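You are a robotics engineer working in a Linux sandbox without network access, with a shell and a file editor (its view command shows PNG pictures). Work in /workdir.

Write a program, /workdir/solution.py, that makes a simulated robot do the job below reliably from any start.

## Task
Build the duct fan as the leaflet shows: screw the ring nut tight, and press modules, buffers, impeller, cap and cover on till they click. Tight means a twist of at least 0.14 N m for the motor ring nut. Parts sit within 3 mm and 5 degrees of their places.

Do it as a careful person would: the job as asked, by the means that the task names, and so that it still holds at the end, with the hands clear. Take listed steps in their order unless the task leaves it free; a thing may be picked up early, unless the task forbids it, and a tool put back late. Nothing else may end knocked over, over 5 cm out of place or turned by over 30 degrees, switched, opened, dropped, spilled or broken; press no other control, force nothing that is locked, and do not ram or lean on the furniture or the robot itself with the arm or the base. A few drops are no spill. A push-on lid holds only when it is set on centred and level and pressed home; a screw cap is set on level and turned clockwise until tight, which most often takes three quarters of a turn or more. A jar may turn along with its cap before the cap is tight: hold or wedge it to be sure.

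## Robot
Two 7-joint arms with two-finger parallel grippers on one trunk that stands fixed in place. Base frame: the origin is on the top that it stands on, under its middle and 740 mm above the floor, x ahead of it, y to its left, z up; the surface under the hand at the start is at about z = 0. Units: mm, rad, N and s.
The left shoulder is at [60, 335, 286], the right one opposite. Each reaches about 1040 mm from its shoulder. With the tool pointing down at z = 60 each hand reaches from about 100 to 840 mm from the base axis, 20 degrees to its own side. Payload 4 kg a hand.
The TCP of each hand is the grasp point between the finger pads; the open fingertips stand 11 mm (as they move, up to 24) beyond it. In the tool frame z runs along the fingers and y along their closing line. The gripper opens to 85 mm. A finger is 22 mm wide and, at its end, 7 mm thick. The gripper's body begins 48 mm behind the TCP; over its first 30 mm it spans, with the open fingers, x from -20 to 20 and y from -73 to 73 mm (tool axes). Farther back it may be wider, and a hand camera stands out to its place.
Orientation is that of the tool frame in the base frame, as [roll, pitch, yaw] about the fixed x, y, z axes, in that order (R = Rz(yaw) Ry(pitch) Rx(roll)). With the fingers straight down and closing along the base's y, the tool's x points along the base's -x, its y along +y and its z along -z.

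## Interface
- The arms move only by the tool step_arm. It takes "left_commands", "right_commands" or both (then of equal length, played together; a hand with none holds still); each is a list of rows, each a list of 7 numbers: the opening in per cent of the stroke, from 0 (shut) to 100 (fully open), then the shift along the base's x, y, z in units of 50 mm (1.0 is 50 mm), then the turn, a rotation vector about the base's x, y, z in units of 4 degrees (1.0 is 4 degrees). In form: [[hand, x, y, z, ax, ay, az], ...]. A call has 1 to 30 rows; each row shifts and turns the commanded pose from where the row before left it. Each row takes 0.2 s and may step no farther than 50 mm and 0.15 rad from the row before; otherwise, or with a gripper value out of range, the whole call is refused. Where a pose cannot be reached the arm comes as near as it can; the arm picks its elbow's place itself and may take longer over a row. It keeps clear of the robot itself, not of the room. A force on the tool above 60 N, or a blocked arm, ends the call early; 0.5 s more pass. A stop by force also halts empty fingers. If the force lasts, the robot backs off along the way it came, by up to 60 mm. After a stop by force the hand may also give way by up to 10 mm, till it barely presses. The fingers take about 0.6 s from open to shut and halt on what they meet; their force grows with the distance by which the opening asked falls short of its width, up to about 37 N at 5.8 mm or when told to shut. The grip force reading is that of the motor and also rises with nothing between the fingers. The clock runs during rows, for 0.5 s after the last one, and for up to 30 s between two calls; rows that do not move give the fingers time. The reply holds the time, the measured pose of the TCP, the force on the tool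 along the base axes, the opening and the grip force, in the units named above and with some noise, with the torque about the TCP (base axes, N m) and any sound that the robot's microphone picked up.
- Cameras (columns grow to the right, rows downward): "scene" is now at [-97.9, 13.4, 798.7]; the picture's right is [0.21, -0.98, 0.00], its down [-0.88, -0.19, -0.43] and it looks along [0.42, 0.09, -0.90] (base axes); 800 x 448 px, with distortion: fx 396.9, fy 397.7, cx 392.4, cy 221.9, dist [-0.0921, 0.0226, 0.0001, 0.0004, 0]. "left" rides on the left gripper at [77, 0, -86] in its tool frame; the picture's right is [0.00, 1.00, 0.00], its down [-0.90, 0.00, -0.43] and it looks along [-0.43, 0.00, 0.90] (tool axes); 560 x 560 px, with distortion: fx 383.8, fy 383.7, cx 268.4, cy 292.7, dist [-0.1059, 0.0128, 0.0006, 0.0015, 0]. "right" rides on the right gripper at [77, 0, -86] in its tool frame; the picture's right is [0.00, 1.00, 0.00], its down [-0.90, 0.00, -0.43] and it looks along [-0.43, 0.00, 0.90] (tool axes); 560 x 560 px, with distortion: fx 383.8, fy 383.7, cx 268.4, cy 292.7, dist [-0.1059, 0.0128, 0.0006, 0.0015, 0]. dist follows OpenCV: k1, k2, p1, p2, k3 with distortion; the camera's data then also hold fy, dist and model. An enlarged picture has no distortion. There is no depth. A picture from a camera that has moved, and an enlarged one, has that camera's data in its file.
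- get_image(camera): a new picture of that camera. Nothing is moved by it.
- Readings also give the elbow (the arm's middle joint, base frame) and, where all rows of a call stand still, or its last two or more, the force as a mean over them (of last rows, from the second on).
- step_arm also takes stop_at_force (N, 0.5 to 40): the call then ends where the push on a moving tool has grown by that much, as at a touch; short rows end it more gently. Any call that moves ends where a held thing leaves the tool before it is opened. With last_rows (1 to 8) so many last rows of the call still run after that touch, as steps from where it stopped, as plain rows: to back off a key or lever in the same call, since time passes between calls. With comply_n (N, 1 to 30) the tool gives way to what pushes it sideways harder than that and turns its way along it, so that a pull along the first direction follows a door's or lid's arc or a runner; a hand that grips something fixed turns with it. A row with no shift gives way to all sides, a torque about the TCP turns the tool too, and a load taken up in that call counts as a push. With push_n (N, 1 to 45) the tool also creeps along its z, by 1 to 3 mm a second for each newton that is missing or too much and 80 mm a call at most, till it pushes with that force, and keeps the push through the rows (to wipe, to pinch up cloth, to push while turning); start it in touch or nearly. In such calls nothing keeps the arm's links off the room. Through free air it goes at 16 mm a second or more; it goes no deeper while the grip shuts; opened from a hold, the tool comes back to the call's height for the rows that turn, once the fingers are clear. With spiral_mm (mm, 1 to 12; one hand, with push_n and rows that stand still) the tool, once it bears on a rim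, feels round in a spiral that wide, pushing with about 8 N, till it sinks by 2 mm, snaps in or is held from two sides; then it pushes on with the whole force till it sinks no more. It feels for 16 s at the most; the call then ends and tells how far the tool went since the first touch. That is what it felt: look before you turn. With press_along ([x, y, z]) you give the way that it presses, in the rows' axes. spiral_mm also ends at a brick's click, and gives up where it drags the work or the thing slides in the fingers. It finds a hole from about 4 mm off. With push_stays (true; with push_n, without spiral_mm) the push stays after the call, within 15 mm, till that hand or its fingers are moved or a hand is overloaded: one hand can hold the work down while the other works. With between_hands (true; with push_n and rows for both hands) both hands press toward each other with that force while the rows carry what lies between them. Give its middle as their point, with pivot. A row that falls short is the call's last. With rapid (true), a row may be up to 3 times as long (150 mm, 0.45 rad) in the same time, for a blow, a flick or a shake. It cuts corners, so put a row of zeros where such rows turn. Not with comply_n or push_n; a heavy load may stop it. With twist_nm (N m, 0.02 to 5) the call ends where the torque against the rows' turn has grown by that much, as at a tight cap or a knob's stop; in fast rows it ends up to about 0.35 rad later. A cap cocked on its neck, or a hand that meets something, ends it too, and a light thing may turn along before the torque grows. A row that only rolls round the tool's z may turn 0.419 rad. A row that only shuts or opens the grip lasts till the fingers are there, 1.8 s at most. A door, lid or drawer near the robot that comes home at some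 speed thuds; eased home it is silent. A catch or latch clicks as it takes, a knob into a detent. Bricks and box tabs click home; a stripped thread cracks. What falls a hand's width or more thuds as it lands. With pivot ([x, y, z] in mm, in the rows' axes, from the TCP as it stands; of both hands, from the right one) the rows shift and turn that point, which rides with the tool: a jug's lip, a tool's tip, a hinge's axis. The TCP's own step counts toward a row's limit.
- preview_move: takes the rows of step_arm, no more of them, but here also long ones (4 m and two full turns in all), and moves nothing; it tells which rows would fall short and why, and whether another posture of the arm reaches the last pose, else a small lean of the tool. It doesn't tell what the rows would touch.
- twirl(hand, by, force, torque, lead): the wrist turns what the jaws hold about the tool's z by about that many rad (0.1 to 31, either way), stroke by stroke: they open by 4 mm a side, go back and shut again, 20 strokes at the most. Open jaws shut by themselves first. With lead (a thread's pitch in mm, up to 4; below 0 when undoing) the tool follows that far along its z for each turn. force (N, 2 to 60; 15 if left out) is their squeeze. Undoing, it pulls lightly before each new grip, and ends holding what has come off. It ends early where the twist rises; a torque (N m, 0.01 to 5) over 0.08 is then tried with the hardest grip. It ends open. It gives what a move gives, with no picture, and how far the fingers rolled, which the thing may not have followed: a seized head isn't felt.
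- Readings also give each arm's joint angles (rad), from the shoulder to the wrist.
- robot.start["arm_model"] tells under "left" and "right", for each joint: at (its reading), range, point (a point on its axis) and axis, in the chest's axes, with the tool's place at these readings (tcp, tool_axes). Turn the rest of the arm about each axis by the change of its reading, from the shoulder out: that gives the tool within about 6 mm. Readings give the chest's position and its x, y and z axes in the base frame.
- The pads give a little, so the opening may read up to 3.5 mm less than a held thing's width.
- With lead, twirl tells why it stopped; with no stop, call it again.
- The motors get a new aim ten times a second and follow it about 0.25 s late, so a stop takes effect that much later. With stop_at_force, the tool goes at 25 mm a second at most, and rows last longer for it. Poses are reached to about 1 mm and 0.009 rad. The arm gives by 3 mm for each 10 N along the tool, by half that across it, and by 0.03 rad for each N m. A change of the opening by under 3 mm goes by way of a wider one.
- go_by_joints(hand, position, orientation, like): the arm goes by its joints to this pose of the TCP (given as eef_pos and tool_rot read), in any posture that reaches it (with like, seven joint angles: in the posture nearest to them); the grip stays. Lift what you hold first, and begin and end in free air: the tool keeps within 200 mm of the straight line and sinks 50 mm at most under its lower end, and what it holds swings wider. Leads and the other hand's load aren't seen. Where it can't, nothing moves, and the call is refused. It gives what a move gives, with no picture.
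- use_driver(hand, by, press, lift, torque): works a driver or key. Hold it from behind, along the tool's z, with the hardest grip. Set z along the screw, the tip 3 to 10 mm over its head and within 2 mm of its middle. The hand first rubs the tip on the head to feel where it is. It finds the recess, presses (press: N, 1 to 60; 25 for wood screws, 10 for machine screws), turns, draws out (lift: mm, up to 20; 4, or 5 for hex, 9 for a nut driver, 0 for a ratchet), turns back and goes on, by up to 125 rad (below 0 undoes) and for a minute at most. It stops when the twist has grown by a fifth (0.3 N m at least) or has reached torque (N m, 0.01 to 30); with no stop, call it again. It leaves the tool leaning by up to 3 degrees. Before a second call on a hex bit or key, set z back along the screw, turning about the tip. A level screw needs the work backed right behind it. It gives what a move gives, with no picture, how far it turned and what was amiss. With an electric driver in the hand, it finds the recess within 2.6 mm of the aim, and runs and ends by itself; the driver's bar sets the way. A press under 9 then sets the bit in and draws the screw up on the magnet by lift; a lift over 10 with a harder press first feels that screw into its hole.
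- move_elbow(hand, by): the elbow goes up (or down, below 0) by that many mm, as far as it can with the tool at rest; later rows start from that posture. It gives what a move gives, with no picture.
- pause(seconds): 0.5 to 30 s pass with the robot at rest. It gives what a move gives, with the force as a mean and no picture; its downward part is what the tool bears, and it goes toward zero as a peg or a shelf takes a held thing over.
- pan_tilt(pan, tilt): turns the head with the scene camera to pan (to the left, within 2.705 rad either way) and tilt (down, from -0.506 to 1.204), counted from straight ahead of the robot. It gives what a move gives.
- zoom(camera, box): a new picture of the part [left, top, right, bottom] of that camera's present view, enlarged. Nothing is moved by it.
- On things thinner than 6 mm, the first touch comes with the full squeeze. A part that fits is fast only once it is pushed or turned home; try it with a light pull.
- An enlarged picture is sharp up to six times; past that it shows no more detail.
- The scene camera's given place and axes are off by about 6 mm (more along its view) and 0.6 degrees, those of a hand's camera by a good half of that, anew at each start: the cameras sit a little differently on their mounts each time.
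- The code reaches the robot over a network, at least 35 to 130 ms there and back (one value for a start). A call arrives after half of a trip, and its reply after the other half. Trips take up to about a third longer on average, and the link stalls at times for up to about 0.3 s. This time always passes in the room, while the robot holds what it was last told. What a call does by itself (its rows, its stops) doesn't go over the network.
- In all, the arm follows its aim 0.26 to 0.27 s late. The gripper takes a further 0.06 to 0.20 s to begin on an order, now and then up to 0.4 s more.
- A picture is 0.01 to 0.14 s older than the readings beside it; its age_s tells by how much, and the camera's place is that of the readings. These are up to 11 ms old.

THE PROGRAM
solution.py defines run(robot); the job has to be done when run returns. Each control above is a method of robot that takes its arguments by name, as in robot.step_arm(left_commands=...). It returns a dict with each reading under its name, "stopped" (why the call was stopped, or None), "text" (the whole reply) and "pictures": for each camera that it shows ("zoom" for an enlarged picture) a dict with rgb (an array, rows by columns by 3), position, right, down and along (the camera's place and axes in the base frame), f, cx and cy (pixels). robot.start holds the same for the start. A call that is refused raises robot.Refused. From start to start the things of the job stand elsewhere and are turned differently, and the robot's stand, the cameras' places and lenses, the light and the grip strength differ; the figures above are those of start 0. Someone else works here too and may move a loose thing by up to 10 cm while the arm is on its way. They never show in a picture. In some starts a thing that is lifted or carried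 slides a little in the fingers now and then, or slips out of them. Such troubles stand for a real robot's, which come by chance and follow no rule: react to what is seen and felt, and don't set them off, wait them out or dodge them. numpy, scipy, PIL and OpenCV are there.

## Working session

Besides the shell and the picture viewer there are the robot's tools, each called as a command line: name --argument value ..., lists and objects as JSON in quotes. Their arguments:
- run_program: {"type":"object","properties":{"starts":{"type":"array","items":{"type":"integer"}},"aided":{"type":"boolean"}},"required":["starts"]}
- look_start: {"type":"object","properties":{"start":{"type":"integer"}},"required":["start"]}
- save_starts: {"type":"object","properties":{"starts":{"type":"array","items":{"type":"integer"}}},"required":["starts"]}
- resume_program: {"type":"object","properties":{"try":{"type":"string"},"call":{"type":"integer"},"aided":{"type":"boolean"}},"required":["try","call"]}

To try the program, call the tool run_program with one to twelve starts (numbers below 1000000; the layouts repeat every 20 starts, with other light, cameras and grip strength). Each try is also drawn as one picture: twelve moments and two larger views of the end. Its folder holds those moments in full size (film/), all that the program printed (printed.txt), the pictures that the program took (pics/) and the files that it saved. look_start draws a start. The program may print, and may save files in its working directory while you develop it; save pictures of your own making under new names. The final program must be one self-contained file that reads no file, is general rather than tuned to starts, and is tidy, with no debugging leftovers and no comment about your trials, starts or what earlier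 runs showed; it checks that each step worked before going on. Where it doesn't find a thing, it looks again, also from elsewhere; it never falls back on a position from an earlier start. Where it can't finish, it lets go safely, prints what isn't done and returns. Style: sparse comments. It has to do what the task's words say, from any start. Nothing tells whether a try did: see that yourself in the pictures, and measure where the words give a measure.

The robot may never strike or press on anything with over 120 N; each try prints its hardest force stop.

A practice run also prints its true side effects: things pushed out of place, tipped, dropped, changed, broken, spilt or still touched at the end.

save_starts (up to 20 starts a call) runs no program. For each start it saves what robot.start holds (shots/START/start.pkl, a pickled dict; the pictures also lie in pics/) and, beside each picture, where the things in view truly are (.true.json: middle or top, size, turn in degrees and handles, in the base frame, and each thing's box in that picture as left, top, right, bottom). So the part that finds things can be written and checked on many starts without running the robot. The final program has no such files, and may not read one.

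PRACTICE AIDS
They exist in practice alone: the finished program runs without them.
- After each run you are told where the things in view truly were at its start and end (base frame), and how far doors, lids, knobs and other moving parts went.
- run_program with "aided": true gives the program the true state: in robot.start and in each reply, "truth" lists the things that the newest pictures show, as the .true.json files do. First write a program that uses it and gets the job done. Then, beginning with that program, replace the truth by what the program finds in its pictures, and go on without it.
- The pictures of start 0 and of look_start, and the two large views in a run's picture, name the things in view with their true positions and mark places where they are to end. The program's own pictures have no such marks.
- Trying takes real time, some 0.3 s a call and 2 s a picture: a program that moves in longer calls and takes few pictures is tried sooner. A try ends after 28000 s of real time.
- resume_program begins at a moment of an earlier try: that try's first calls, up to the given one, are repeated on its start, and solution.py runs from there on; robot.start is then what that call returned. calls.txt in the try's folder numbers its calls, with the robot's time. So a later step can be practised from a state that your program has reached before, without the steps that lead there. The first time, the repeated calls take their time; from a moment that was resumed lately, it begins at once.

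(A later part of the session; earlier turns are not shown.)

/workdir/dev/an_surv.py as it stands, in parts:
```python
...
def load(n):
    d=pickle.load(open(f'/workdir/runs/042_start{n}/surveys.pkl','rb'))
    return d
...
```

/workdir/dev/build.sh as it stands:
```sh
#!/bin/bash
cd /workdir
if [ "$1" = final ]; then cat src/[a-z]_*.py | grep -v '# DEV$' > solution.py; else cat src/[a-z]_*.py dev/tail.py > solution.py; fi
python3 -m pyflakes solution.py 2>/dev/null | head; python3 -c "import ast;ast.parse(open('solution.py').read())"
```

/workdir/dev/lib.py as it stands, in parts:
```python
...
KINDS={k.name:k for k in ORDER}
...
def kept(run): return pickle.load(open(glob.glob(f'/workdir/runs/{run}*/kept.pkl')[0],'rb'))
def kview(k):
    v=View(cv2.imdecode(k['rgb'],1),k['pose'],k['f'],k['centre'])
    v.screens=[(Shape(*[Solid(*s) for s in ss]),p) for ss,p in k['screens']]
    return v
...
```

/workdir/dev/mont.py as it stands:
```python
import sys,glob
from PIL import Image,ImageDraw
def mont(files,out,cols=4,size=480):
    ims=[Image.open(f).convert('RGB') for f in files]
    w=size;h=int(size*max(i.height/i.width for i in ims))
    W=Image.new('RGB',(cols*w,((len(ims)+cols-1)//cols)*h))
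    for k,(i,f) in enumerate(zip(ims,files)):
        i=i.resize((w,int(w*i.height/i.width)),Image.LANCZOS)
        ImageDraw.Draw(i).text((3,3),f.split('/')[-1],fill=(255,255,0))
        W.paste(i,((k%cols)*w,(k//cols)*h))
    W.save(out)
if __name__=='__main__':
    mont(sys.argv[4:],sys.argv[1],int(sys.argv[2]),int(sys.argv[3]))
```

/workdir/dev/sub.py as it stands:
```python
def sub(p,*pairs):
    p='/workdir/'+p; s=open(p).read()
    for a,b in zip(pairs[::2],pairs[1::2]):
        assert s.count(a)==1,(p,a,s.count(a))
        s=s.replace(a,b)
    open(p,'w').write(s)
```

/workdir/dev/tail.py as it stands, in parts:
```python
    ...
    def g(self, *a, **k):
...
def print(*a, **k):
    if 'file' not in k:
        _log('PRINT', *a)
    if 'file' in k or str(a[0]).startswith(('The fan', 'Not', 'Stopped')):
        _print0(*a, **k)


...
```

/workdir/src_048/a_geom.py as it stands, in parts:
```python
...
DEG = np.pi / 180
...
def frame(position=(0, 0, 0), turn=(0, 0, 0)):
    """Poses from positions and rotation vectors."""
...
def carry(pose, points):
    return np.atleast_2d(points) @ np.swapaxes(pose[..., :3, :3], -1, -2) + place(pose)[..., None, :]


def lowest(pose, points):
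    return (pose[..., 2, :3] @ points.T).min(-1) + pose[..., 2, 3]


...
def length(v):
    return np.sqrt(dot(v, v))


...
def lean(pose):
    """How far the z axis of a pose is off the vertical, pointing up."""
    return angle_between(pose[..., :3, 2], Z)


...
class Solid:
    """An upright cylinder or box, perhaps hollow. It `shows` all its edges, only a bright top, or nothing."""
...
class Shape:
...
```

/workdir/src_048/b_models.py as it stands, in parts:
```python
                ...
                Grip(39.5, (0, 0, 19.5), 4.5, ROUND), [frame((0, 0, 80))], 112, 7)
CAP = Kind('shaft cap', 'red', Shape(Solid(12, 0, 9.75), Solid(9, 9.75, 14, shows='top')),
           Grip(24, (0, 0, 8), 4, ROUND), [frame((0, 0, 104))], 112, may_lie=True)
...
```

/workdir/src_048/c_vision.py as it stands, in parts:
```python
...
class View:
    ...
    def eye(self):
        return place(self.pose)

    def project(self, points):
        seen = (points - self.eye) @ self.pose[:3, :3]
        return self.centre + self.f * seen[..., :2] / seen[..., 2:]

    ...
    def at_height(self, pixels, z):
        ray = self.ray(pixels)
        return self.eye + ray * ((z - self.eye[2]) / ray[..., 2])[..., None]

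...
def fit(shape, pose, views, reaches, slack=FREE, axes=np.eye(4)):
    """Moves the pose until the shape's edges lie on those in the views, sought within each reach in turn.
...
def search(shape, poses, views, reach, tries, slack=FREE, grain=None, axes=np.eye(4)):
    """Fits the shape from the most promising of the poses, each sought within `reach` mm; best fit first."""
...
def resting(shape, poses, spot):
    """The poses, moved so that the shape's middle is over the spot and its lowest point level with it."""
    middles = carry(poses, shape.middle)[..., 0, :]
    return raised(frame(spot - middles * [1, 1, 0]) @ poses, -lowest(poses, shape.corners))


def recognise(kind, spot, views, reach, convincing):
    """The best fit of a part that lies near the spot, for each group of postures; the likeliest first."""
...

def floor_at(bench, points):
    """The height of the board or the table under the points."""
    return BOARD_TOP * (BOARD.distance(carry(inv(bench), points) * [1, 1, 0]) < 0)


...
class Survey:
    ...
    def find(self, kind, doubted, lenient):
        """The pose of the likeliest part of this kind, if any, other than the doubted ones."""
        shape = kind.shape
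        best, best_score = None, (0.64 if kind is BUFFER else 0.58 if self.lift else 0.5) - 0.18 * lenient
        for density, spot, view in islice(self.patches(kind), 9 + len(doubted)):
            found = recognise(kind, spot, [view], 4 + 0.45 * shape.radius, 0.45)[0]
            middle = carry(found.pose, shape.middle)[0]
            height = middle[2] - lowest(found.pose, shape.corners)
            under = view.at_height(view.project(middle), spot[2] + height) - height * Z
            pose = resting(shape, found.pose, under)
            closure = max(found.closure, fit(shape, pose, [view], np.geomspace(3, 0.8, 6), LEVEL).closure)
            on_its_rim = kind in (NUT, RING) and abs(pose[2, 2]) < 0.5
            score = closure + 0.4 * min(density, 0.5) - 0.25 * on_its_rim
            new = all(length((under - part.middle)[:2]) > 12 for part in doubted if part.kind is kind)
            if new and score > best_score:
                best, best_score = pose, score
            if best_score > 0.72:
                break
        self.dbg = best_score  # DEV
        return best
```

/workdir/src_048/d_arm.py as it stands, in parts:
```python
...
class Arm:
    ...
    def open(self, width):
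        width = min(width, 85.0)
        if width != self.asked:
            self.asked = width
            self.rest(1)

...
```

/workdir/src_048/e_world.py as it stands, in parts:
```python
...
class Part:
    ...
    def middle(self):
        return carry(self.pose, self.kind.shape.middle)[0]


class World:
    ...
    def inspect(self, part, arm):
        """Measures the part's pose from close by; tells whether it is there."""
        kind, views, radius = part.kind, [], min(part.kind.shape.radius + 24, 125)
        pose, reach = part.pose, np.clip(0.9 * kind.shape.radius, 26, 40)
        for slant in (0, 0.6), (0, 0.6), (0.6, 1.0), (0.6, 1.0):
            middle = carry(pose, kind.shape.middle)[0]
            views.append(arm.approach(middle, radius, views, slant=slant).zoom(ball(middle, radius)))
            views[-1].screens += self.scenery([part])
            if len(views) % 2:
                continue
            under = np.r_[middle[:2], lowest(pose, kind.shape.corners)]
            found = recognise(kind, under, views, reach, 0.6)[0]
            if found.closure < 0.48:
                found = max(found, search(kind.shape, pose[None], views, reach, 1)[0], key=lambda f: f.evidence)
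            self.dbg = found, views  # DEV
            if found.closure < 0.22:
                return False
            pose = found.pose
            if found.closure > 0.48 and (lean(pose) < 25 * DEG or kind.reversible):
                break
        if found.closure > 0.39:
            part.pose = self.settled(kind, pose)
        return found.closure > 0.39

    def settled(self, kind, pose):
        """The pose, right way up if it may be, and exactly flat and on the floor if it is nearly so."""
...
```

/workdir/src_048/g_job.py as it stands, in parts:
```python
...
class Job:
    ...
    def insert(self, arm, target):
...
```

```bash
cd /workdir; awk '/d108_inspect/,/d113_inspect/' runs/049_start178/log.txt | grep -v zoom | cut -c1-210 | head -70; cat dev/lib.py; python3 dev/mont.py /tmp/m1.png 4 400 runs/049_start178/d107* runs/049_start178/d109* runs/049_start178/d111* runs/049_start178/d112* runs/049_start178/d113* runs/049_start178/d114* runs/049_start178/d115* runs/049_start178/d116*  runs/049_start178/d117* runs/049_start178/d121* runs/049_start178/d123* runs/049_start178/d124*
```

```text
[ 634 t=1224.0 cpu=  117] = inspected True right shaft cap sup 0.73 clo 0.82 ev 205 d108_inspect_shaft_cap mid [ 460.81 -387.02   16.  ] lean 180.0 err [-0.19 -0.02 -1.  ] true tilt 180
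[ 634 t=1224.0 cpu=  118] best_grasp 0.8 s
[ 635 t=1230.5 cpu=  118]     go_by_joints right {'hand': 'right', 'position': '[ 453. -401.  139.]'} -> pos [ 453.1 -401.4  138.5] F [ 0.5 -0.6 -0.4] Tz -0.02 open 40.6 q3/7 -0.009 -0.593  
[ 636 t=1230.5 cpu=  118]     preview right every row is in reach
[ 636 t=1230.5 cpu=  118] TAKE shaft cap right cost 17.1 width 24 opening 40 tool lean 45 held lean 135 [-2.66  0.   20.12]
[ 637 t=1235.0 cpu=  118]     step_arm right {'stop_at_force': 5, 'rows': '19 open 40 d [  0.     0.   -73.19] r [0. 0. 0.]'} -> pos [ 452.5 -401.2   64.5] F [ 0.1 -0.1 -0.6] Tz 0.0 open 40.6 q3/7 -0.04 -0.396 
[ 639 t=1236.3 cpu=  118]     step_arm right {'rows': '2 open 40 d [0.25 0.3  3.1 ] r [-0.04  0.07  0.  ]'} -> pos [ 453.6 -400.2   67.5] F [ 0.2 -0.9 -0.4] Tz -0.04 open 40.6 q3/7 -0.04 -0.405  
[ 640 t=1238.0 cpu=  118]     step_arm right {'stop_at_force': 4, 'rows': '8 open 40 d [  0.   0. -30.] r [0. 0. 0.]'} -> pos [ 453.1 -400.7   55. ] F [0.1 0.7 0.2] Tz -0.01 open 40.6 q3/7 -0.045 -0.372 STOP  5
[ 640 t=1238.0 cpu=  118] take TROUBLE the fingers met something on their way down
[ 640 t=1238.0 cpu=  118] = taken sup 0.77 clo 0.75 ev 60 d109_take_shaft_cap
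[ 640 t=1238.0 cpu=  118] PRINT Trying again: the fingers met something on their way down.
[ 641 t=1239.4 cpu=  118]     step_arm right {'rows': '4 open 40 d [ 0.   0.  83.5] r [0. 0. 0.]'} -> pos [ 453.3 -400.7  139.8] F [-0.2 -0.3  0.1] Tz 0.0 open 40.6 q3/7 0.0 -0.595  
[ 641 t=1239.4 cpu=  118] INSPECT shaft cap
[ 642 t=1241.0 cpu=  118]     go_by_joints right {'hand': 'right', 'position': '[ 453. -401.  230.]'} -> pos [ 453.4 -401.3  229.9] F [-0.2 -0.3  0.2] Tz 0.03 open 40.6 q3/7 0.0 -0.836  
[ 643 t=1244.2 cpu=  118]     go_by_joints right {'hand': 'right', 'position': '[ 398. -355.  123.]'} -> pos [ 398.  -354.5  123.1] F [-1.1  0.9  0.6] Tz -0.04 open 40.6 q3/7 0.052 -1.436  
[ 644 t=1245.3 cpu=  118]     pause {'seconds': 0.5}
[ 646 t=1247.4 cpu=  118]     go_by_joints right {'hand': 'right', 'position': '[ 522. -352.  123.]'} -> pos [ 522.3 -351.8  123.1] F [0.  0.2 0. ] Tz 0.01 open 40.6 q3/7 0.028 -1.477  
[ 647 t=1248.5 cpu=  118]     pause {'seconds': 0.5}
[ 648 t=1248.5 cpu=  118] = inspected True right shaft cap sup 0.65 clo 0.65 ev 111 d110_inspect_shaft_cap mid [ 461.24 -386.7    23.04] lean 0.0 err [0.24 0.3  6.04] true tilt 180
[ 648 t=1248.5 cpu=  119] best_grasp 0.8 s
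[ 649 t=1253.5 cpu=  119]     go_by_joints right {'hand': 'right', 'position': '[ 461. -387.  137.]'} -> pos [ 461.2 -387.1  137.3] F [0.4 0.3 0.2] Tz 0.0 open 40.6 q3/7 -0.026 -0.393  
[ 650 t=1253.5 cpu=  119]     preview right every row is in reach
[ 650 t=1253.5 cpu=  119] TAKE shaft cap right cost 0.7 width 24 opening 40 tool lean 0 held lean 0 [ 0.   -0.   27.77]
[ 651 t=1257.5 cpu=  119]     step_arm right {'stop_at_force': 5, 'rows': '16 open 40 d [  0.     0.   -63.47] r [-0. -0. -0.]'} -> pos [ 460.9 -386.7   73.3] F [ 0.1  0.1 -0.6] Tz 0.01 open 40.6 q3/7 -0.017 -0
[ 653 t=1258.7 cpu=  119]     step_arm right {'rows': '2 open 40 d [-0.28 -0.01  0.  ] r [-0. -0.  0.]'} -> pos [ 461.2 -386.7   73.8] F [ 0.8  0.2 -0.2] Tz -0.03 open 40.6 q3/7 -0.017 -0.394  
[ 654 t=1261.0 cpu=  119]     step_arm right {'stop_at_force': 4, 'rows': '8 open 40 d [  0.   0. -30.] r [-0.  0.  0.]'} -> pos [ 461.2 -387.2   43. ] F [ 1.  -0.2 -0.5] Tz -0.01 open 40.6 q3/7 -0.014 -0.393  
[ 655 t=1266.6 cpu=  119]     step_arm right {'rows': '1 open 0 d [0. 0. 0.] r [0. 0. 0.]'} -> pos [ 461.  -387.2   43.3] F [-0.6  0.8  2.1] Tz -0.06 open 25.5 q3/7 -0.01 -0.398  
[ 655 t=1266.6 cpu=  119] = taken sup 0.67 clo 0.67 ev 60 d111_take_shaft_cap
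[ 656 t=1268.2 cpu=  119]     step_arm right {'rows': '5 open 0 d [ 0.    0.   98.98] r [-0. -0.  0.]'} -> pos [ 461.  -387.8  142.2] F [-0.5  0.4 -0.5] Tz -0.01 open 25.5 q3/7 -0.016 -0.384  
[ 656 t=1268.2 cpu=  119] MEASURE_LOAD 
[ 657 t=1268.2 cpu=  119] = load shaft cap sup 0.34 clo 0.31 ev 6 d112_load_shaft_cap in tool [-6.24  2.96 31.71] 22.9 alt 0.21/0.34 [-5.72  3.06  4.45] 22.9 mid [ 457.24 -389.12  116.33] lean 22.9 err [-2.76 -
[ 657 t=1268.2 cpu=  119] PUT_ASIDE 
[ 658 t=1269.7 cpu=  119]     step_arm right {'rows': '2 open 0 d [0.   0.   9.74] r [0. 0. 0.]'} -> pos [ 461.8 -387.6  152.3] F [ 0.2 -0.2  0.3] Tz -0.05 open 25.5 q3/7 -0.016 -0.384  
[ 659 t=1273.1 cpu=  120]     go_by_joints right {'hand': 'right', 'position': '[ 546. -379.  147.]'} -> pos [ 546.  -379.   146.5] F [-0.4 -0.5 -0.6] Tz 0.0 open 25.5 q3/7 0.003 -0.988  
[ 660 t=1278.6 cpu=  120]     step_arm right {'stop_at_force': 4, 'rows': '27 open 0 d [   0.    0. -107.] r [-0. -0. -0.]'} -> pos [ 546.5 -379.2   57.8] F [ 0.5 -0.3 -0.5] Tz 0.0 open 25.5 q3/7 0.227 -1.134 S
[ 661 t=1280.1 cpu=  120]     step_arm right {'stop_at_force': 2.5, 'rows': '23 open 0 d [ -0.73  -0.13 -34.16] r [ 0.   -0.04 -0.03]'} -> pos [ 546.  -378.9   56. ] F [ 0.1 -0.7  0.3] Tz 0.02 open 25.5 q3/7 0.
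[ 662 t=1281.1 cpu=  120]     step_arm right {'rows': '1 open 34 d [0. 0. 0.] r [0. 0. 0.]'} -> pos [ 545.8 -379.9   55.9] F [-0.1  0.3  0.6] Tz 0.0 open 33.9 q3/7 0.232 -1.133  
[ 663 t=1282.5 cpu=  120]     step_arm right {'rows': '4 open 34 d [ 0.    0.   84.58] r [ 0. -0. -0.]'} -> pos [ 546.  -379.6  140.7] F [ 0.7 -0.4  0.4] Tz 0.0 open 33.9 q3/7 0.031 -0.983  
[ 663 t=1282.5 cpu=  120] INSPECT shaft cap
[ 664 t=1285.0 cpu=  120]     go_by_joints right {'hand': 'right', 'position': '[ 479. -387.  135.]'} -> pos [ 479.2 -386.6  135. ] F [0.1 0.2 0.4] Tz 0.03 open 33.9 q3/7 0.012 -0.897  
[ 665 t=1286.1 cpu=  120]     pause {'seconds': 0.5}
[ 667 t=1288.5 cpu=  120]     go_by_joints right {'hand': 'right', 'position': '[ 518. -346.  138.]'} -> pos [ 518.8 -345.8  138.1] F [0.2 1.2 0.4] Tz -0.01 open 33.9 q3/7 -0.009 -0.463  
[ 668 t=1289.6 cpu=  120]     pause {'seconds': 0.5}
[ 670 t=1293.8 cpu=  122]     go_by_joints right {'hand': 'right', 'position': '[ 567. -410.  130.]'} -> pos [ 566.8 -410.2  129.5] F [ 0.1  0.1 -1. ] Tz -0.02 open 33.9 q3/7 -0.005 -0.279  
[ 671 t=1294.9 cpu=  122]     pause {'seconds': 0.5}
[ 673 t=1296.5 cpu=  122]     go_by_joints right {'hand': 'right', 'position': '[ 567. -410.  219.]'} -> pos [ 567.3 -410.2  219.6] F [0.1 0.7 0.5] Tz 0.02 open 33.9 q3/7 -0.002 -0.3  
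[ 674 t=1304.8 cpu=  122]     go_by_joints right {'hand': 'right', 'position': '[ 552. -401.  130.]'} -> pos [ 551.7 -401.1  130.2] F [-0.5  0.1 -0.5] Tz -0.03 open 33.9 q3/7 -0.052 2.29  
[ 675 t=1305.9 cpu=  122]     pause {'seconds': 0.5}
[ 676 t=1305.9 cpu=  125] = inspected True right shaft cap sup 0.49 clo 0.45 ev 91 d113_inspect_shaft_cap mid [ 559.15 -404.99   12.  ] lean 90.0 err [ 1.15 -0.99  0.  ] true tilt 90
import sys,glob,pickle,time,json,os
import numpy as np, cv2
from PIL import Image
np.set_printoptions(precision=2,suppress=True,linewidth=170)
src=''.join(open(f).read() for f in sorted(glob.glob('/workdir/src/[a-z]_*.py')))
open('/tmp/fan.py','w').write(src) if not os.path.exists('/tmp/fan.py') or open('/tmp/fan.py').read()!=src else 0
sys.path.insert(0,'/tmp')
import fan
from fan import *
def rgb(p): return cv2.imdecode(p['rgb'],1)
def unpack(p,corr=np.eye(4),width=85.):
    v=View(rgb(p),p['nominal']@corr,p['f'],p['centre'])
    if p.get('tool') is not None: v.screens=[(fingers(width),p['tool'])]
    return v
def sheet(ims,cols,size=280,out='/workdir/pics/m1.png',labels=None):
    h=int(round(size*ims[0].shape[0]/ims[0].shape[1]))
    ims=[cv2.resize(i if i.ndim==3 else np.dstack([i]*3),(size,h),interpolation=cv2.INTER_AREA) for i in ims]
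    for i,l in zip(ims,labels or []): cv2.putText(i,str(l),(2,12),0,0.42,(255,255,0),1,cv2.LINE_AA)
    while len(ims)%cols: ims.append(ims[0]*0)
    Image.fromarray(np.vstack([np.hstack(ims[i:i+cols]) for i in range(0,len(ims),cols)])).save(out)
def data(n): return pickle.load(open(sorted(glob.glob(f'/workdir/runs/*_start{n}/data.pkl'))[-1],'rb'))
KINDS={k.name:k for k in ORDER}

def draw(v):
    im=v.rgb.copy()
    for p,w in zip(*getattr(v,'dbg',([],[]))[:2]): cv2.circle(im,(int(p[0]*16),int(p[1]*16)),32,(255-int(255*w),int(255*w),0),-1,cv2.LINE_AA,4)
    return im
def housing_of(d): return frame((*[t for t in d['truth'] if t['name']=='fan housing'][0]['centre'][:2],0))
def kept(run): return pickle.load(open(glob.glob(f'/workdir/runs/{run}*/kept.pkl')[0],'rb'))
def kview(k):
    v=View(cv2.imdecode(k['rgb'],1),k['pose'],k['f'],k['centre'])
    v.screens=[(Shape(*[Solid(*s) for s in ss]),p) for ss,p in k['screens']]
    return v
def kind_of(name): return next(k for k in ORDER if name.endswith(k.name.replace(' ','_')))
def over(v,shape,pose):
    fit(shape,pose,[v],[0.7],np.full(6,1e-5)); return draw(v)
```

View /tmp/m1.png

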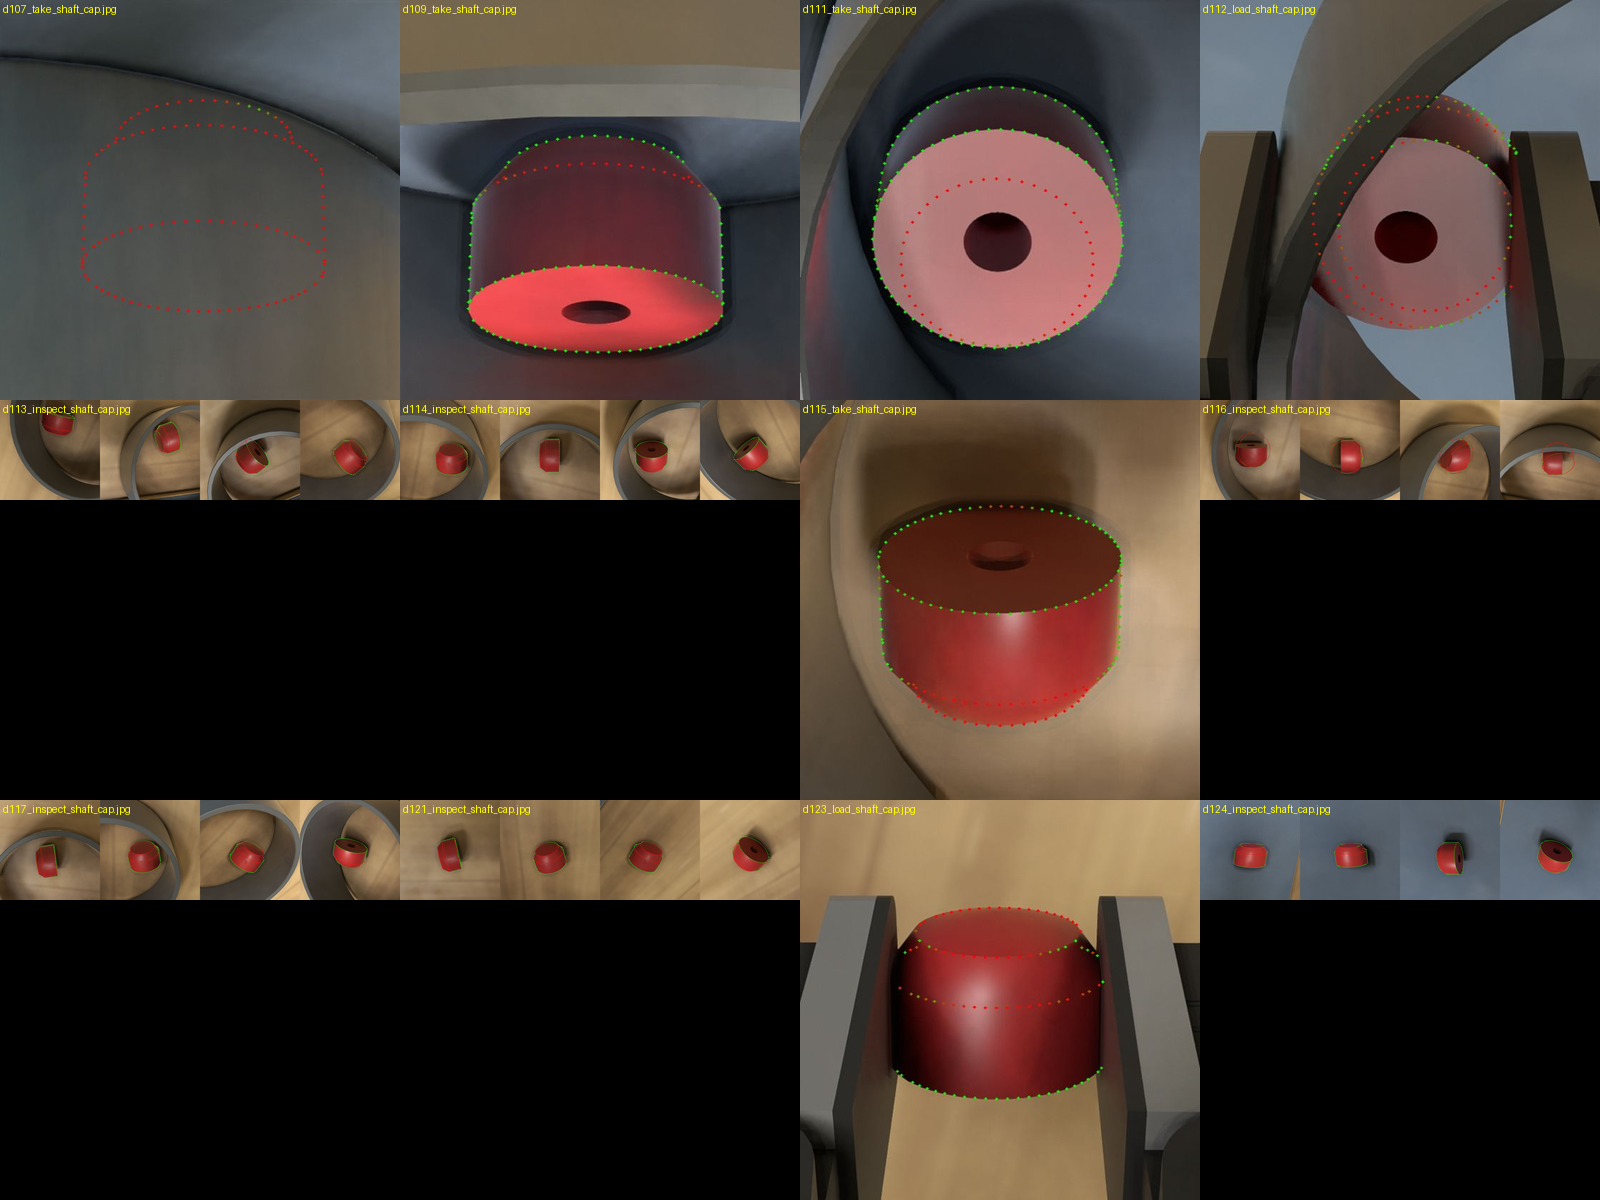

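```bash
cd /workdir; cat src/a_geom.py
```

```text
"""Builds the duct fan. Every part is found by eye, measured in the fingers and fitted by feel.

Lengths are in mm, angles in rad, poses are 4 x 4 matrices in the base frame.
"""
import re
from dataclasses import dataclass
from functools import lru_cache
from itertools import chain, combinations, islice, product

import cv2
import numpy as np
from scipy.optimize import least_squares
from scipy.spatial.transform import Rotation

X, Y, Z = np.eye(3)
DEG = np.pi / 180


class Trouble(Exception):
    """A step did not work out."""


class Blocked(Trouble):
    """The arm cannot go where it is asked to, and has not moved there."""


class Missing(Trouble):
    """A part is nowhere to be seen."""


# ---------------------------------------------------------------- geometry

def frame(position=(0, 0, 0), turn=(0, 0, 0)):
    """Poses from positions and rotation vectors."""
    position, turn = np.broadcast_arrays(np.asarray(position, float), np.asarray(turn, float))
    pose = np.zeros(position.shape[:-1] + (4, 4))
    pose[..., :3, :3] = Rotation.from_rotvec(np.array(turn).reshape(-1, 3)).as_matrix().reshape(turn.shape + (3,))
    pose[..., :3, 3] = position
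    pose[..., 3, 3] = 1
    return pose


def about(axis, angles):
    return frame(turn=np.multiply.outer(angles, axis))


def spins(count, period=2 * np.pi):
    return about(Z, np.arange(count) * period / count)


def from_axes(position, axes):
    return frame(position, Rotation.from_matrix(np.array(axes, float).T).as_rotvec())


def products(*poses):
    """Every product of one pose from each of the sets."""
    result = np.eye(4)[None]
    for factor in poses:
        result = (result[:, None] @ np.reshape(factor, (1, -1, 4, 4))).reshape(-1, 4, 4)
    return result


inv = np.linalg.inv


def place(pose):
    return pose[..., :3, 3]


def carry(pose, points):
    return np.atleast_2d(points) @ np.swapaxes(pose[..., :3, :3], -1, -2) + place(pose)[..., None, :]


def lowest(pose, points):
    return (pose[..., 2, :3] @ points.T).min(-1) + pose[..., 2, 3]


def raised(pose, by):
    return frame(np.multiply.outer(by, Z)) @ pose


def rotation_of(pose):
    return Rotation.from_matrix(pose[..., :3, :3]).as_rotvec()


def length(v):
    return np.sqrt(dot(v, v))


def unit(v):
    return v / (length(v)[..., None] + 1e-12)


def dot(a, b):
    return np.einsum('...i,...i', a, b)


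def angle_between(a, b):
    return np.arccos(np.clip(dot(unit(a), unit(b)), -1, 1))


def angle_about(axis, a, b):
    return np.arctan2(dot(axis, np.cross(a, b)), dot(a, b) - dot(a, axis) * dot(b, axis))


def pointing(position, way):
    """The pose at a position whose z axis is turned the shortest way to point along `way`."""
    return frame(position, unit(np.cross(Z, way) + 1e-9 * X) * angle_between(Z, way))


def lean(pose):
    """How far the z axis of a pose is off the vertical, pointing up."""
    return angle_between(pose[..., :3, 2], Z)


def outline(size, count):
    """Points, tangents and outward normals round a circle (a radius) or a rectangle (two half sides)."""
    if np.isscalar(size):
        a = np.arange(count) * 2 * np.pi / count
        normal = np.c_[np.cos(a), np.sin(a), 0 * a]
        points = normal * size
    else:
        normal = np.repeat([X, Y, -X, -Y], count // 4, axis=0)
        along = np.tile(np.linspace(-0.85, 0.85, count // 4), 4)
        points = (normal + np.cross(Z, normal) * along[:, None]) * [*size, 0]
    return points, np.cross(Z, normal), normal


def outside(size, x, y):
    return np.hypot(x, y) - size if np.isscalar(size) else np.maximum(abs(x) - size[0], abs(y) - size[1])


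@dataclass
class Solid:
    """An upright cylinder or box, perhaps hollow. It `shows` all its edges, only a bright top, or nothing."""
    size: object
    low: float
    high: float
    hole: object = None
    at: tuple = (0, 0)
    shows: str = 'all'
    opaque: bool = True

    def distance(self, points):
        x, y, z = points[..., 0] - self.at[0], points[..., 1] - self.at[1], points[..., 2]
        side = outside(self.size, x, y)
        if self.hole is not None:
            side = np.maximum(side, -outside(self.hole, x, y))
        end = np.maximum(self.low - z, z - self.high)
        return np.hypot(np.maximum(side, 0), np.maximum(end, 0)) + np.minimum(np.maximum(side, end), 0)

    def corners(self):
        if np.isscalar(self.size):
            ring = outline(self.size, 16)[0]
        else:
            ring = np.array([(x, y, 0) for x in (-1, 0, 1) for y in (-1, 0, 1) if x or y]) * [*self.size, 0]
        return np.vstack([ring + [*self.at, z] for z in (self.low, self.high)])

    def edges(self, eyes, step):
        """Yields points on the edges, their tangents, and the way to the darker side where that is known."""
        if self.shows == 'nothing':
            return
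        top = self.shows == 'top'
        for size, sign in (self.size, 1), (self.hole, -1):
            if size is not None:
                points, tangents, normals = outline(size, 4 * max(4, round(1.6 * np.mean(size) / step)))
                for z in [self.high] if top else [self.low, self.high]:
                    yield points + [*self.at, z], tangents, normals * sign * top
        if not top:
            if np.isscalar(self.size):
                way = eyes[:, :2] - self.at
                spread = np.arccos(np.minimum(1, self.size / length(way)))
                a = np.arctan2(way[:, 1], way[:, 0]) + np.outer([-1, 1], spread)
                feet = self.size * np.stack([np.cos(a), np.sin(a), 0 * a], -1)[:, :, None]
            else:
                feet = np.array([(x, y, 0) for x in (-1, 1) for y in (-1, 1)]) * [*self.size, 0]
            for foot in feet:
                yield foot + [*self.at, 0] + np.outer(np.arange(self.low + step / 2, self.high, step), Z), Z, 0 * Z


def polar(radius, angle, z):
    return np.stack(np.broadcast_arrays(radius * np.cos(angle), radius * np.sin(angle), z), -1)


@dataclass
class Line:
    """An edge drawn through some points. Seen from above, it is `darker` to its left (1) or its right (-1)."""
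    points: np.ndarray
    darker: int = 0

    def edges(self, eyes, step):
        for start, end in zip(self.points, self.points[1:]):
            count = max(1, round(length(end - start) / step))
            tangent = unit(end - start)
            yield np.linspace(start, end, 2 * count + 1)[1::2], tangent, self.darker * np.cross(Z, tangent)


class Shape:
    def __init__(self, *solids, lines=(), step=None):
        self.solids, self.lines = solids, tuple(lines)
        self.corners = np.vstack([solid.corners() for solid in solids])
        self.middle = (self.corners.min(0) + self.corners.max(0)) / 2
        self.radius = length(self.corners - self.middle).max()
        self.step = step or self.radius / 12

    def distance(self, points):
        return np.min([solid.distance(points) for solid in self.solids], axis=0)

    def edges(self, eyes):
        """The edges as seen from each of the eyes, and an evenly spaced choice of their points in sight."""
        pieces = [np.broadcast_arrays(*piece, eyes[:, None])[:3]
                  for source in self.solids + self.lines for piece in source.edges(eyes, self.step)]
        points, tangents, darker = (np.concatenate(column, 1) for column in zip(*pieces))
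        steps = np.geomspace(1, self.radius, 14)[:, None]
        rays = points[:, :, None] + unit(eyes[:, None] - points)[:, :, None] * steps
        clear = np.min([solid.distance(rays) for solid in self.solids if solid.opaque], axis=(0, 3)) > -0.08
        broadside = length(np.cross(tangents, unit(eyes[:, None] - points)))
        return points, tangents, darker, clear & (np.arange(points.shape[1]) * 0.618 % 1 < 1.3 * broadside)


def turned_over(shape):
    return frame(shape.middle, np.pi * Y) @ frame(-shape.middle)


def clearance(things, points, cap=40.0):
    """Distance of each point from the nearest of the (shape, pose) things, up to a cap."""
    flat = points.reshape(-1, 3)
    result = np.full(len(flat), cap)
    for start, (shape, pose) in product(range(0, len(flat), 30000), things):
        batch = flat[start:start + 30000]
        near = start + np.flatnonzero(length(batch - carry(pose, shape.middle)[0]) < shape.radius + cap)
        if len(near):
            result[near] = np.minimum(result[near], shape.distance(carry(inv(pose), flat[near])))
    return result.reshape(points.shape[:-1])


def gap(shape, poses, things):
    """How near the shape, at each of the poses, comes to the things."""
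    room = clearance(things, carry(poses, shape.corners)).min(1)
    marks = np.vstack([carry(pose, other.corners) for other, pose in things])
    marks = marks[length(marks - place(poses).mean(0)) < 130 + length(np.ptp(place(poses), axis=0)) / 2]
    return np.minimum(room, clearance([(shape, np.eye(4))], carry(inv(poses), marks)).min(1, initial=np.inf))


def hidden(things, points, eye):
    """Whether one of the things is at each point or between it and the eye."""
    rays = points[:, None] + unit(eye - points)[:, None] * np.r_[0:12:2, 12:120:4][:, None]
    return clearance(things, rays, 1.0).min(1) < 0.4
```

```bash
cd /workdir; export OMP_NUM_THREADS=1
python3 - <<'E'
import sys
sys.path.insert(0,'dev')
from sub import sub
sub('src/b_models.py', "Shape(Solid(12, 0, 9.75), Solid(9, 9.75, 14, shows='top'))", "Shape(Solid(12, 0, 9.75, hole=3.15), Solid(9, 9.75, 14, shows='top'))")
E
cat > dev/an_insp.py <<'E'
import sys; sys.path.insert(0,'/workdir/dev')
from lib import *
import re
N={'motor': 'fan motor', 'ring nut': 'motor ring nut', 'impeller': 'fan impeller', 'cover': 'fan grille cover'}
def cases(pattern, want):
    for d in sorted(glob.glob(f'/workdir/runs/{pattern}')):
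        if not os.path.exists(d+'/kept.pkl'): continue
        K=None
        for l in open(d+'/log.txt'):
            m=re.search(r'= inspected (\w+) \w+ (.*) sup ([\d.]+) clo ([\d.]+) ev (-?\d+) (\S+) mid \[(.*?)\] lean (\S+) err \[(.*?)\] true tilt (\S+)',l)
            if not m: continue
            mid=np.array(m[7].split(),float); err=np.array(m[9].split(),float); tilt=float(m[10]) if m[10]!='None' else 0
            c=dict(run=d[-12:],ok=m[1]=='True',kind=KINDS[m[2]],clo=float(m[4]),name=m[6],mid=mid,true=mid-err,err=err,tilt=tilt,lean=float(m[8]))
            if want(c):
                K=K or pickle.load(open(d+'/kept.pkl','rb')); c['views']=[kview(v) for v in K[m[6]]['views']]; c['pose']=K[m[6]]['extra'][0]
                yield c
def tell(c,f):
    s=c['kind'].shape
    return f"[e{length(carry(f.pose,s.middle)[0]-c['true']):.0f} l{lean(f.pose)/DEG:.0f} s{f.support:.2f} c{f.closure:.2f} v{f.evidence:.0f}]"
if __name__=='__main__':
    for c in cases(sys.argv[1], lambda c: length(c['err'])<40 and (not c['ok'] or length(c['err'])>3.5)):
        k,views=c['kind'],c['views']; reach=np.clip(0.9*k.shape.radius,26,40)
        under=np.r_[c['mid'][:2], 68 if c['mid'][2]>65 else 9 if c['true'][2]>k.shape.middle[2]+5 else 0]
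        f=recognise(k,under,views,reach,0.6); g=recognise(k,under,views,reach,9)
        singles=[recognise(k,under,[v],reach,0.6)[0] for v in views]
        joint=[fit(k.shape,resting(k.shape,s.pose,np.r_[v.at_height(v.project(carry(s.pose,k.shape.middle)[0]),under[2]+carry(s.pose,k.shape.middle)[0,2]-lowest(s.pose,k.shape.corners))[:2],under[2]]),views,np.geomspace(4,0.8,9)) for s,v in zip(singles,views)]
        near=recognise(k,under,views,7,9)[0]
        print(c['run'],c['name'],c['ok'],'err',c['err'],'tilt',c['tilt'],'\n   now',tell(c,f[0]),'all',tell(c,g[0]),tell(c,g[1]),'near',tell(c,near),'\n   joint',*[tell(c,j) for j in joint],flush=True)
E
timeout 550 python3 dev/an_insp.py '04[3-9]*'
```

```text
044_start160 d015_inspect_ring_nut False err [-0.15  1.44 -0.39] tilt 180.0 
   now [e1 l180 s0.54 c0.53 v235] all [e1 l180 s0.54 c0.53 v235] [e9 l12 s0.26 c0.25 v-30] near [e1 l180 s0.54 c0.53 v235] 
   joint [e1 l180 s0.54 c0.52 v234] [e1 l180 s0.54 c0.52 v233] [e1 l180 s0.54 c0.52 v235] [e1 l180 s0.54 c0.53 v236]
044_start163 d018_inspect_ring_nut False err [-5.17 -5.22  0.98] tilt 163.0 
   now [e0 l164 s0.60 c0.60 v146] all [e0 l164 s0.60 c0.60 v146] [e10 l0 s0.28 c0.21 v-6] near [e0 l164 s0.60 c0.60 v146] 
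   joint [e0 l164 s0.59 c0.60 v144] [e0 l164 s0.60 c0.60 v145]
044_start163 d020_inspect_ring_nut False err [ 4.39  2.73 -7.4 ] tilt 163.0 
   now [e1 l163 s0.57 c0.58 v266] all [e1 l163 s0.57 c0.58 v266] [e9 l12 s0.28 c0.33 v-17] near [e1 l163 s0.57 c0.58 v266] 
   joint [e1 l163 s0.57 c0.58 v268] [e1 l163 s0.57 c0.58 v264] [e1 l163 s0.57 c0.58 v265] [e1 l163 s0.57 c0.59 v268]
044_start172 d012_inspect_ring_nut False err [ 1.07  1.92 -0.19] tilt 180.0 
   now [e1 l180 s0.55 c0.56 v249] all [e1 l180 s0.55 c0.56 v249] [e3 l167 s0.28 c0.26 v-23] near [e1 l180 s0.55 c0.56 v249] 
   joint [e1 l180 s0.55 c0.54 v250] [e1 l180 s0.55 c0.56 v247] [e1 l180 s0.55 c0.55 v248] [e1 l180 s0.55 c0.55 v249]
044_start172 d013_inspect_ring_nut False err [-11.67  -3.27  20.6 ] tilt 180.0 
   now [e1 l180 s0.56 c0.56 v260] all [e1 l180 s0.56 c0.56 v260] [e1 l177 s0.44 c0.48 v143] near [e3 l178 s0.24 c0.39 v-62] 
   joint [e1 l180 s0.56 c0.56 v259] [e1 l180 s0.57 c0.57 v263] [e1 l180 s0.56 c0.56 v261] [e1 l180 s0.56 c0.56 v260]
044_start172 d014_inspect_ring_nut False err [ 8.83 -7.3   8.45] tilt 180.0 
   now [e1 l180 s0.56 c0.58 v261] all [e1 l180 s0.56 c0.58 v261] [e2 l171 s0.28 c0.25 v-20] near [e1 l180 s0.56 c0.58 v262] 
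   joint [e1 l180 s0.56 c0.58 v260] [e1 l180 s0.56 c0.58 v260] [e1 l180 s0.56 c0.58 v259] [e1 l180 s0.56 c0.58 v259]
049_start163 d033_inspect_ring_nut False err [  7.02 -10.22  -1.56] tilt 90.0 
   now [e2 l90 s0.34 c0.40 v32] all [e2 l90 s0.34 c0.40 v32] [e4 l92 s0.23 c0.23 v-50] near [e5 l90 s0.29 c0.27 v-10] 
   joint [e0 l90 s0.52 c0.51 v182] [e12 l89 s0.24 c0.41 v-52] [e0 l90 s0.53 c0.52 v185] [e0 l90 s0.52 c0.51 v183]
049_start170 d035_inspect_timer_module False err [-2.77 20.61  5.63] tilt 86.0 
   now [e56 l0 s0.00 c0.00 v-1] all [e56 l0 s0.00 c0.00 v-1] [e27 l173 s0.38 c0.42 v8] near [e23 l169 s0.39 c0.49 v12] 
   joint [e28 l92 s0.30 c0.25 v-1] [e22 l93 s0.26 c0.35 v-6]
049_start170 d036_inspect_timer_module False err [-2.65  1.05 -2.43] tilt 86.0 
   now [e32 l159 s0.20 c0.16 v-19] all [e32 l159 s0.20 c0.16 v-19] [e33 l171 s0.20 c0.14 v-20] near [e1 l87 s0.62 c0.56 v146] 
   joint [e25 l158 s0.20 c0.44 v-32] [e1 l87 s0.62 c0.55 v147] [e1 l87 s0.62 c0.56 v146] [e1 l87 s0.62 c0.55 v147]
049_start172 d015_inspect_ring_nut False err [ 1.69  2.08 -0.4 ] tilt 180.0 
   now [e2 l165 s0.32 c0.22 v8] all [e2 l165 s0.32 c0.22 v8] [e5 l14 s0.27 c0.23 v-13] near [e1 l179 s0.56 c0.45 v127] 
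   joint [e1 l179 s0.56 c0.44 v128] [e1 l179 s0.56 c0.45 v127] [e1 l179 s0.56 c0.45 v128] [e24 l177 s0.10 c0.05 v-84]
049_start178 d090_inspect_shaft_cap True err [-0.15 -0.51  6.19] tilt 180.0 
   now [e6 l0 s0.63 c0.64 v107] all [e2 l180 s0.82 c0.80 v146] [e2 l180 s0.82 c0.80 v146] near [e2 l180 s0.82 c0.80 v146] 
   joint [e4 l4 s0.28 c0.26 v-7] [e4 l1 s0.35 c0.38 v15]
049_start178 d095_inspect_shaft_cap True err [ 0.12 -0.53  6.63] tilt 180.0 
   now [e7 l0 s0.66 c0.66 v113] all [e2 l179 s0.87 c0.90 v150] [e2 l179 s0.87 c0.90 v150] near [e2 l179 s0.87 c0.90 v150] 
   joint [e3 l14 s0.28 c0.26 v-6] [e3 l2 s0.30 c0.39 v1]
049_start178 d098_inspect_shaft_cap False err [ 0.06 -0.37 -1.  ] tilt 180.0 
   now [e2 l179 s0.55 c0.85 v141] all [e2 l179 s0.55 c0.85 v141] [e16 l108 s0.19 c0.28 v-56] near [e2 l179 s0.56 c0.85 v142] 
   joint [e4 l5 s0.18 c0.32 v-79] [e13 l67 s0.16 c0.11 v-73] [e5 l2 s0.19 c0.37 v-72] [e23 l70 s0.14 c0.09 v-75]
049_start178 d099_inspect_shaft_cap True err [ 0.16 -0.25  6.11] tilt 180.0 
   now [e6 l0 s0.67 c0.63 v112] all [e2 l180 s0.90 c0.83 v149] [e2 l180 s0.90 c0.83 v149] near [e2 l180 s0.90 c0.83 v149] 
   joint [e5 l17 s0.34 c0.29 v11] [e4 l1 s0.37 c0.45 v21]
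049_start178 d104_inspect_shaft_cap True err [-0.05  0.25  6.2 ] tilt 180.0 
   now [e6 l0 s0.64 c0.64 v108] all [e2 l180 s0.89 c0.88 v154] [e2 l180 s0.88 c0.88 v154] near [e2 l180 s0.89 c0.88 v154] 
   joint [e5 l20 s0.32 c0.32 v7] [e4 l1 s0.37 c0.44 v24]
049_start178 d110_inspect_shaft_cap True err [0.24 0.3  6.04] tilt 180.0 
   now [e6 l0 s0.64 c0.65 v110] all [e2 l180 s0.87 c0.85 v153] [e2 l180 s0.87 c0.85 v153] near [e2 l180 s0.87 c0.85 v153] 
   joint [e4 l5 s0.28 c0.31 v-5] [e4 l4 s0.28 c0.28 v-5]
049_start178 d116_inspect_shaft_cap False err [ 1.09 -0.7  -0.  ] tilt 90.0 
   now [e10 l92 s0.22 c0.15 v-37] all [e10 l92 s0.22 c0.15 v-37] [e4 l163 s0.23 c0.24 v-40] near [e1 l108 s0.22 c0.29 v-40] 
   joint [e2 l90 s0.38 c0.56 v36] [e11 l92 s0.26 c0.19 v-20] [e4 l163 s0.25 c0.24 v-30] [e26 l70 s0.13 c0.05 v-91]
```

```bash
cd /workdir; export OMP_NUM_THREADS=1
python3 - <<'E'
import sys
sys.path.insert(0,'dev')
from sub import sub
sub('src/c_vision.py', '''def floor_at(bench, points):''', '''def brought_down(shape, pose, view, floor):
    """The pose, moved along the line of sight till the shape rests on a floor."""
    middle = carry(pose, shape.middle)[0]
    height = middle[2] - lowest(pose, shape.corners)
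    return frame(view.at_height(view.project(middle), floor + height) - middle) @ pose


def scrutinise(kind, pose, views, reach):
    """The best fit of a part near the pose. Where the views disagree, each one's own guess is tried on all."""
    shape, floor = kind.shape, lowest(pose, kind.shape.corners)
    spot = np.r_[carry(pose, shape.middle)[0, :2], floor]
    fits = recognise(kind, spot, views, reach, 0.7)[:1]
    if fits[0].closure < 0.48:
        fits += search(shape, pose[None], views, reach, 1)
        for view in views:
            guess = brought_down(shape, recognise(kind, spot, [view], reach, 0.6)[0].pose, view, floor)
            fits.append(fit(shape, guess, views, np.geomspace(4, 0.8, 9)))
    return max(fits, key=lambda f: f.evidence)


def floor_at(bench, points):''')
sub('src/c_vision.py', '''            middle = carry(found.pose, shape.middle)[0]
            height = middle[2] - lowest(found.pose, shape.corners)
            under = view.at_height(view.project(middle), spot[2] + height) - height * Z
            pose = resting(shape, found.pose, under)
''', '''            pose = brought_down(shape, found.pose, view, spot[2])
            middle = carry(pose, shape.middle)[0]
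''')
sub('src/c_vision.py', "length((under - part.middle)[:2]) > 12", "length((middle - part.middle)[:2]) > 12")
sub('src/e_world.py', '''            under = np.r_[middle[:2], lowest(pose, kind.shape.corners)]
            found = recognise(kind, under, views, reach, 0.6)[0]
            if found.closure < 0.48:
                found = max(found, search(kind.shape, pose[None], views, reach, 1)[0], key=lambda f: f.evidence)
''', '''            found = scrutinise(kind, pose, views, reach)
''')
sub('src/e_world.py', '''        if found.closure > 0.39:
            part.pose = self.settled(kind, pose)
        return found.closure > 0.39
''', '''        if found.closure < 0.39 or found.evidence < 25:
            return False
        part.pose = self.settled(kind, pose)
        return True
''')
E
cat > dev/an_insp2.py <<'E'
from an_insp import *
n=bad=0; t0=time.time(); evs=[]
def sup(c): return True
for c in cases(sys.argv[1], lambda c: True):
    k,views=c['kind'],c['views']; reach=np.clip(0.9*k.shape.radius,26,40)
    if c['ok']:
        f0=fit(k.shape,c['pose'],views,[0.8,0.8])
        evs.append((round(f0.evidence),c['run'],c['name']))
        if f0.support>0.72: continue
        pose=frame((3,-2,0))@c['pose']
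    else:
        pose=resting(k.shape,np.eye(4),np.r_[c['mid'][:2],68 if c['mid'][2]>65 else 9])
    f=scrutinise(k,pose,views,reach); n+=1
    e=length(carry(f.pose,k.shape.middle)[0]-c['true']); dl=abs(lean(f.pose)/DEG-c['tilt']); dl=min(dl,abs(180-dl)) if k.reversible else dl
    if k.reversible: dl=min(abs(lean(f.pose)/DEG-c['tilt']),abs(180-lean(f.pose)/DEG-c['tilt']))
    acc=f.closure>0.39 and f.evidence>25
    if acc!=c['ok'] or acc and (e>3 or dl>8): print(c['run'],c['name'],c['ok'],'->',acc,tell(c,f),'tilt',c['tilt'],'err',c['err'],flush=True)
print(n,time.time()-t0,sorted(evs)[:6])
E
cd dev; (timeout 560 python3 an_insp2.py '04[349]*' > /tmp/o1.txt 2>&1 &) ; timeout 560 python3 an_insp2.py '04[0156]*' > /tmp/o2.txt 2>&1; sleep 5; cat /tmp/o1.txt /tmp/o2.txt
```

```text
045_start174 d044_inspect_rubber_buffer False -> True [e2 l2 s0.83 c0.58 v55] tilt 0.0 err [44.26 -0.18 -0.1 ]
76 180.11482071876526 [(87, '046_start175', 'd047_inspect_rubber_buffer'), (94, '045_start173', 'd062_inspect_rubber_buffer'), (96, '045_start173', 'd021_inspect_terminal_block'), (97, '046_start173', 'd059_inspect_rubber_buffer'), (101, '045_start174', 'd084_inspect_shaft_cap'), (101, '046_start173', 'd023_inspect_terminal_block')]
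```

```bash
sleep 200; cat /tmp/o1.txt; pgrep -f an_insp2
```

```text
044_start160 d015_inspect_ring_nut False -> True [e1 l180 s0.54 c0.53 v235] tilt 180.0 err [-0.15  1.44 -0.39]
044_start163 d018_inspect_ring_nut False -> True [e0 l164 s0.60 c0.60 v146] tilt 163.0 err [-5.17 -5.22  0.98]
044_start163 d020_inspect_ring_nut False -> True [e1 l163 s0.57 c0.58 v266] tilt 163.0 err [ 4.39  2.73 -7.4 ]
044_start172 d012_inspect_ring_nut False -> True [e1 l180 s0.55 c0.56 v249] tilt 180.0 err [ 1.07  1.92 -0.19]
044_start172 d013_inspect_ring_nut False -> True [e1 l180 s0.56 c0.56 v260] tilt 180.0 err [-11.67  -3.27  20.6 ]
044_start172 d014_inspect_ring_nut False -> True [e1 l180 s0.56 c0.58 v261] tilt 180.0 err [ 8.83 -7.3   8.45]
14618
14620
```

```bash
sleep 150; cat /tmp/o1.txt | tail -n +7; pgrep -f an_insp2; cd /workdir/dev; export OMP_NUM_THREADS=1; timeout 400 python3 an_insp2.py '049_start17[028]'
```

```text
049_start163 d033_inspect_ring_nut False -> True [e0 l90 s0.53 c0.52 v185] tilt 90.0 err [  7.02 -10.22  -1.56]
049_start170 d036_inspect_timer_module False -> True [e1 l87 s0.62 c0.55 v147] tilt 86.0 err [-2.65  1.05 -2.43]
049_start170 d036_inspect_timer_module False -> True [e1 l87 s0.62 c0.55 v147] tilt 86.0 err [-2.65  1.05 -2.43]
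049_start172 d015_inspect_ring_nut False -> True [e1 l179 s0.56 c0.45 v128] tilt 180.0 err [ 1.69  2.08 -0.4 ]
049_start178 d098_inspect_shaft_cap False -> True [e2 l179 s0.55 c0.85 v141] tilt 180.0 err [ 0.06 -0.37 -1.  ]
38 129.6338119506836 [(79, '049_start178', 'd049_inspect_rubber_buffer'), (84, '049_start178', 'd046_inspect_rubber_buffer'), (96, '049_start178', 'd055_inspect_rubber_buffer'), (103, '049_start178', 'd113_inspect_shaft_cap'), (107, '049_start178', 'd090_inspect_shaft_cap'), (109, '049_start178', 'd110_inspect_shaft_cap')]
```

```bash
cd /workdir; dev/build.sh; grep -n '^DRAG\|^DROP' solution.py; cp -r src src_050
```

```text
1877:DROP = 0.0
1878:DRAG = ()
```

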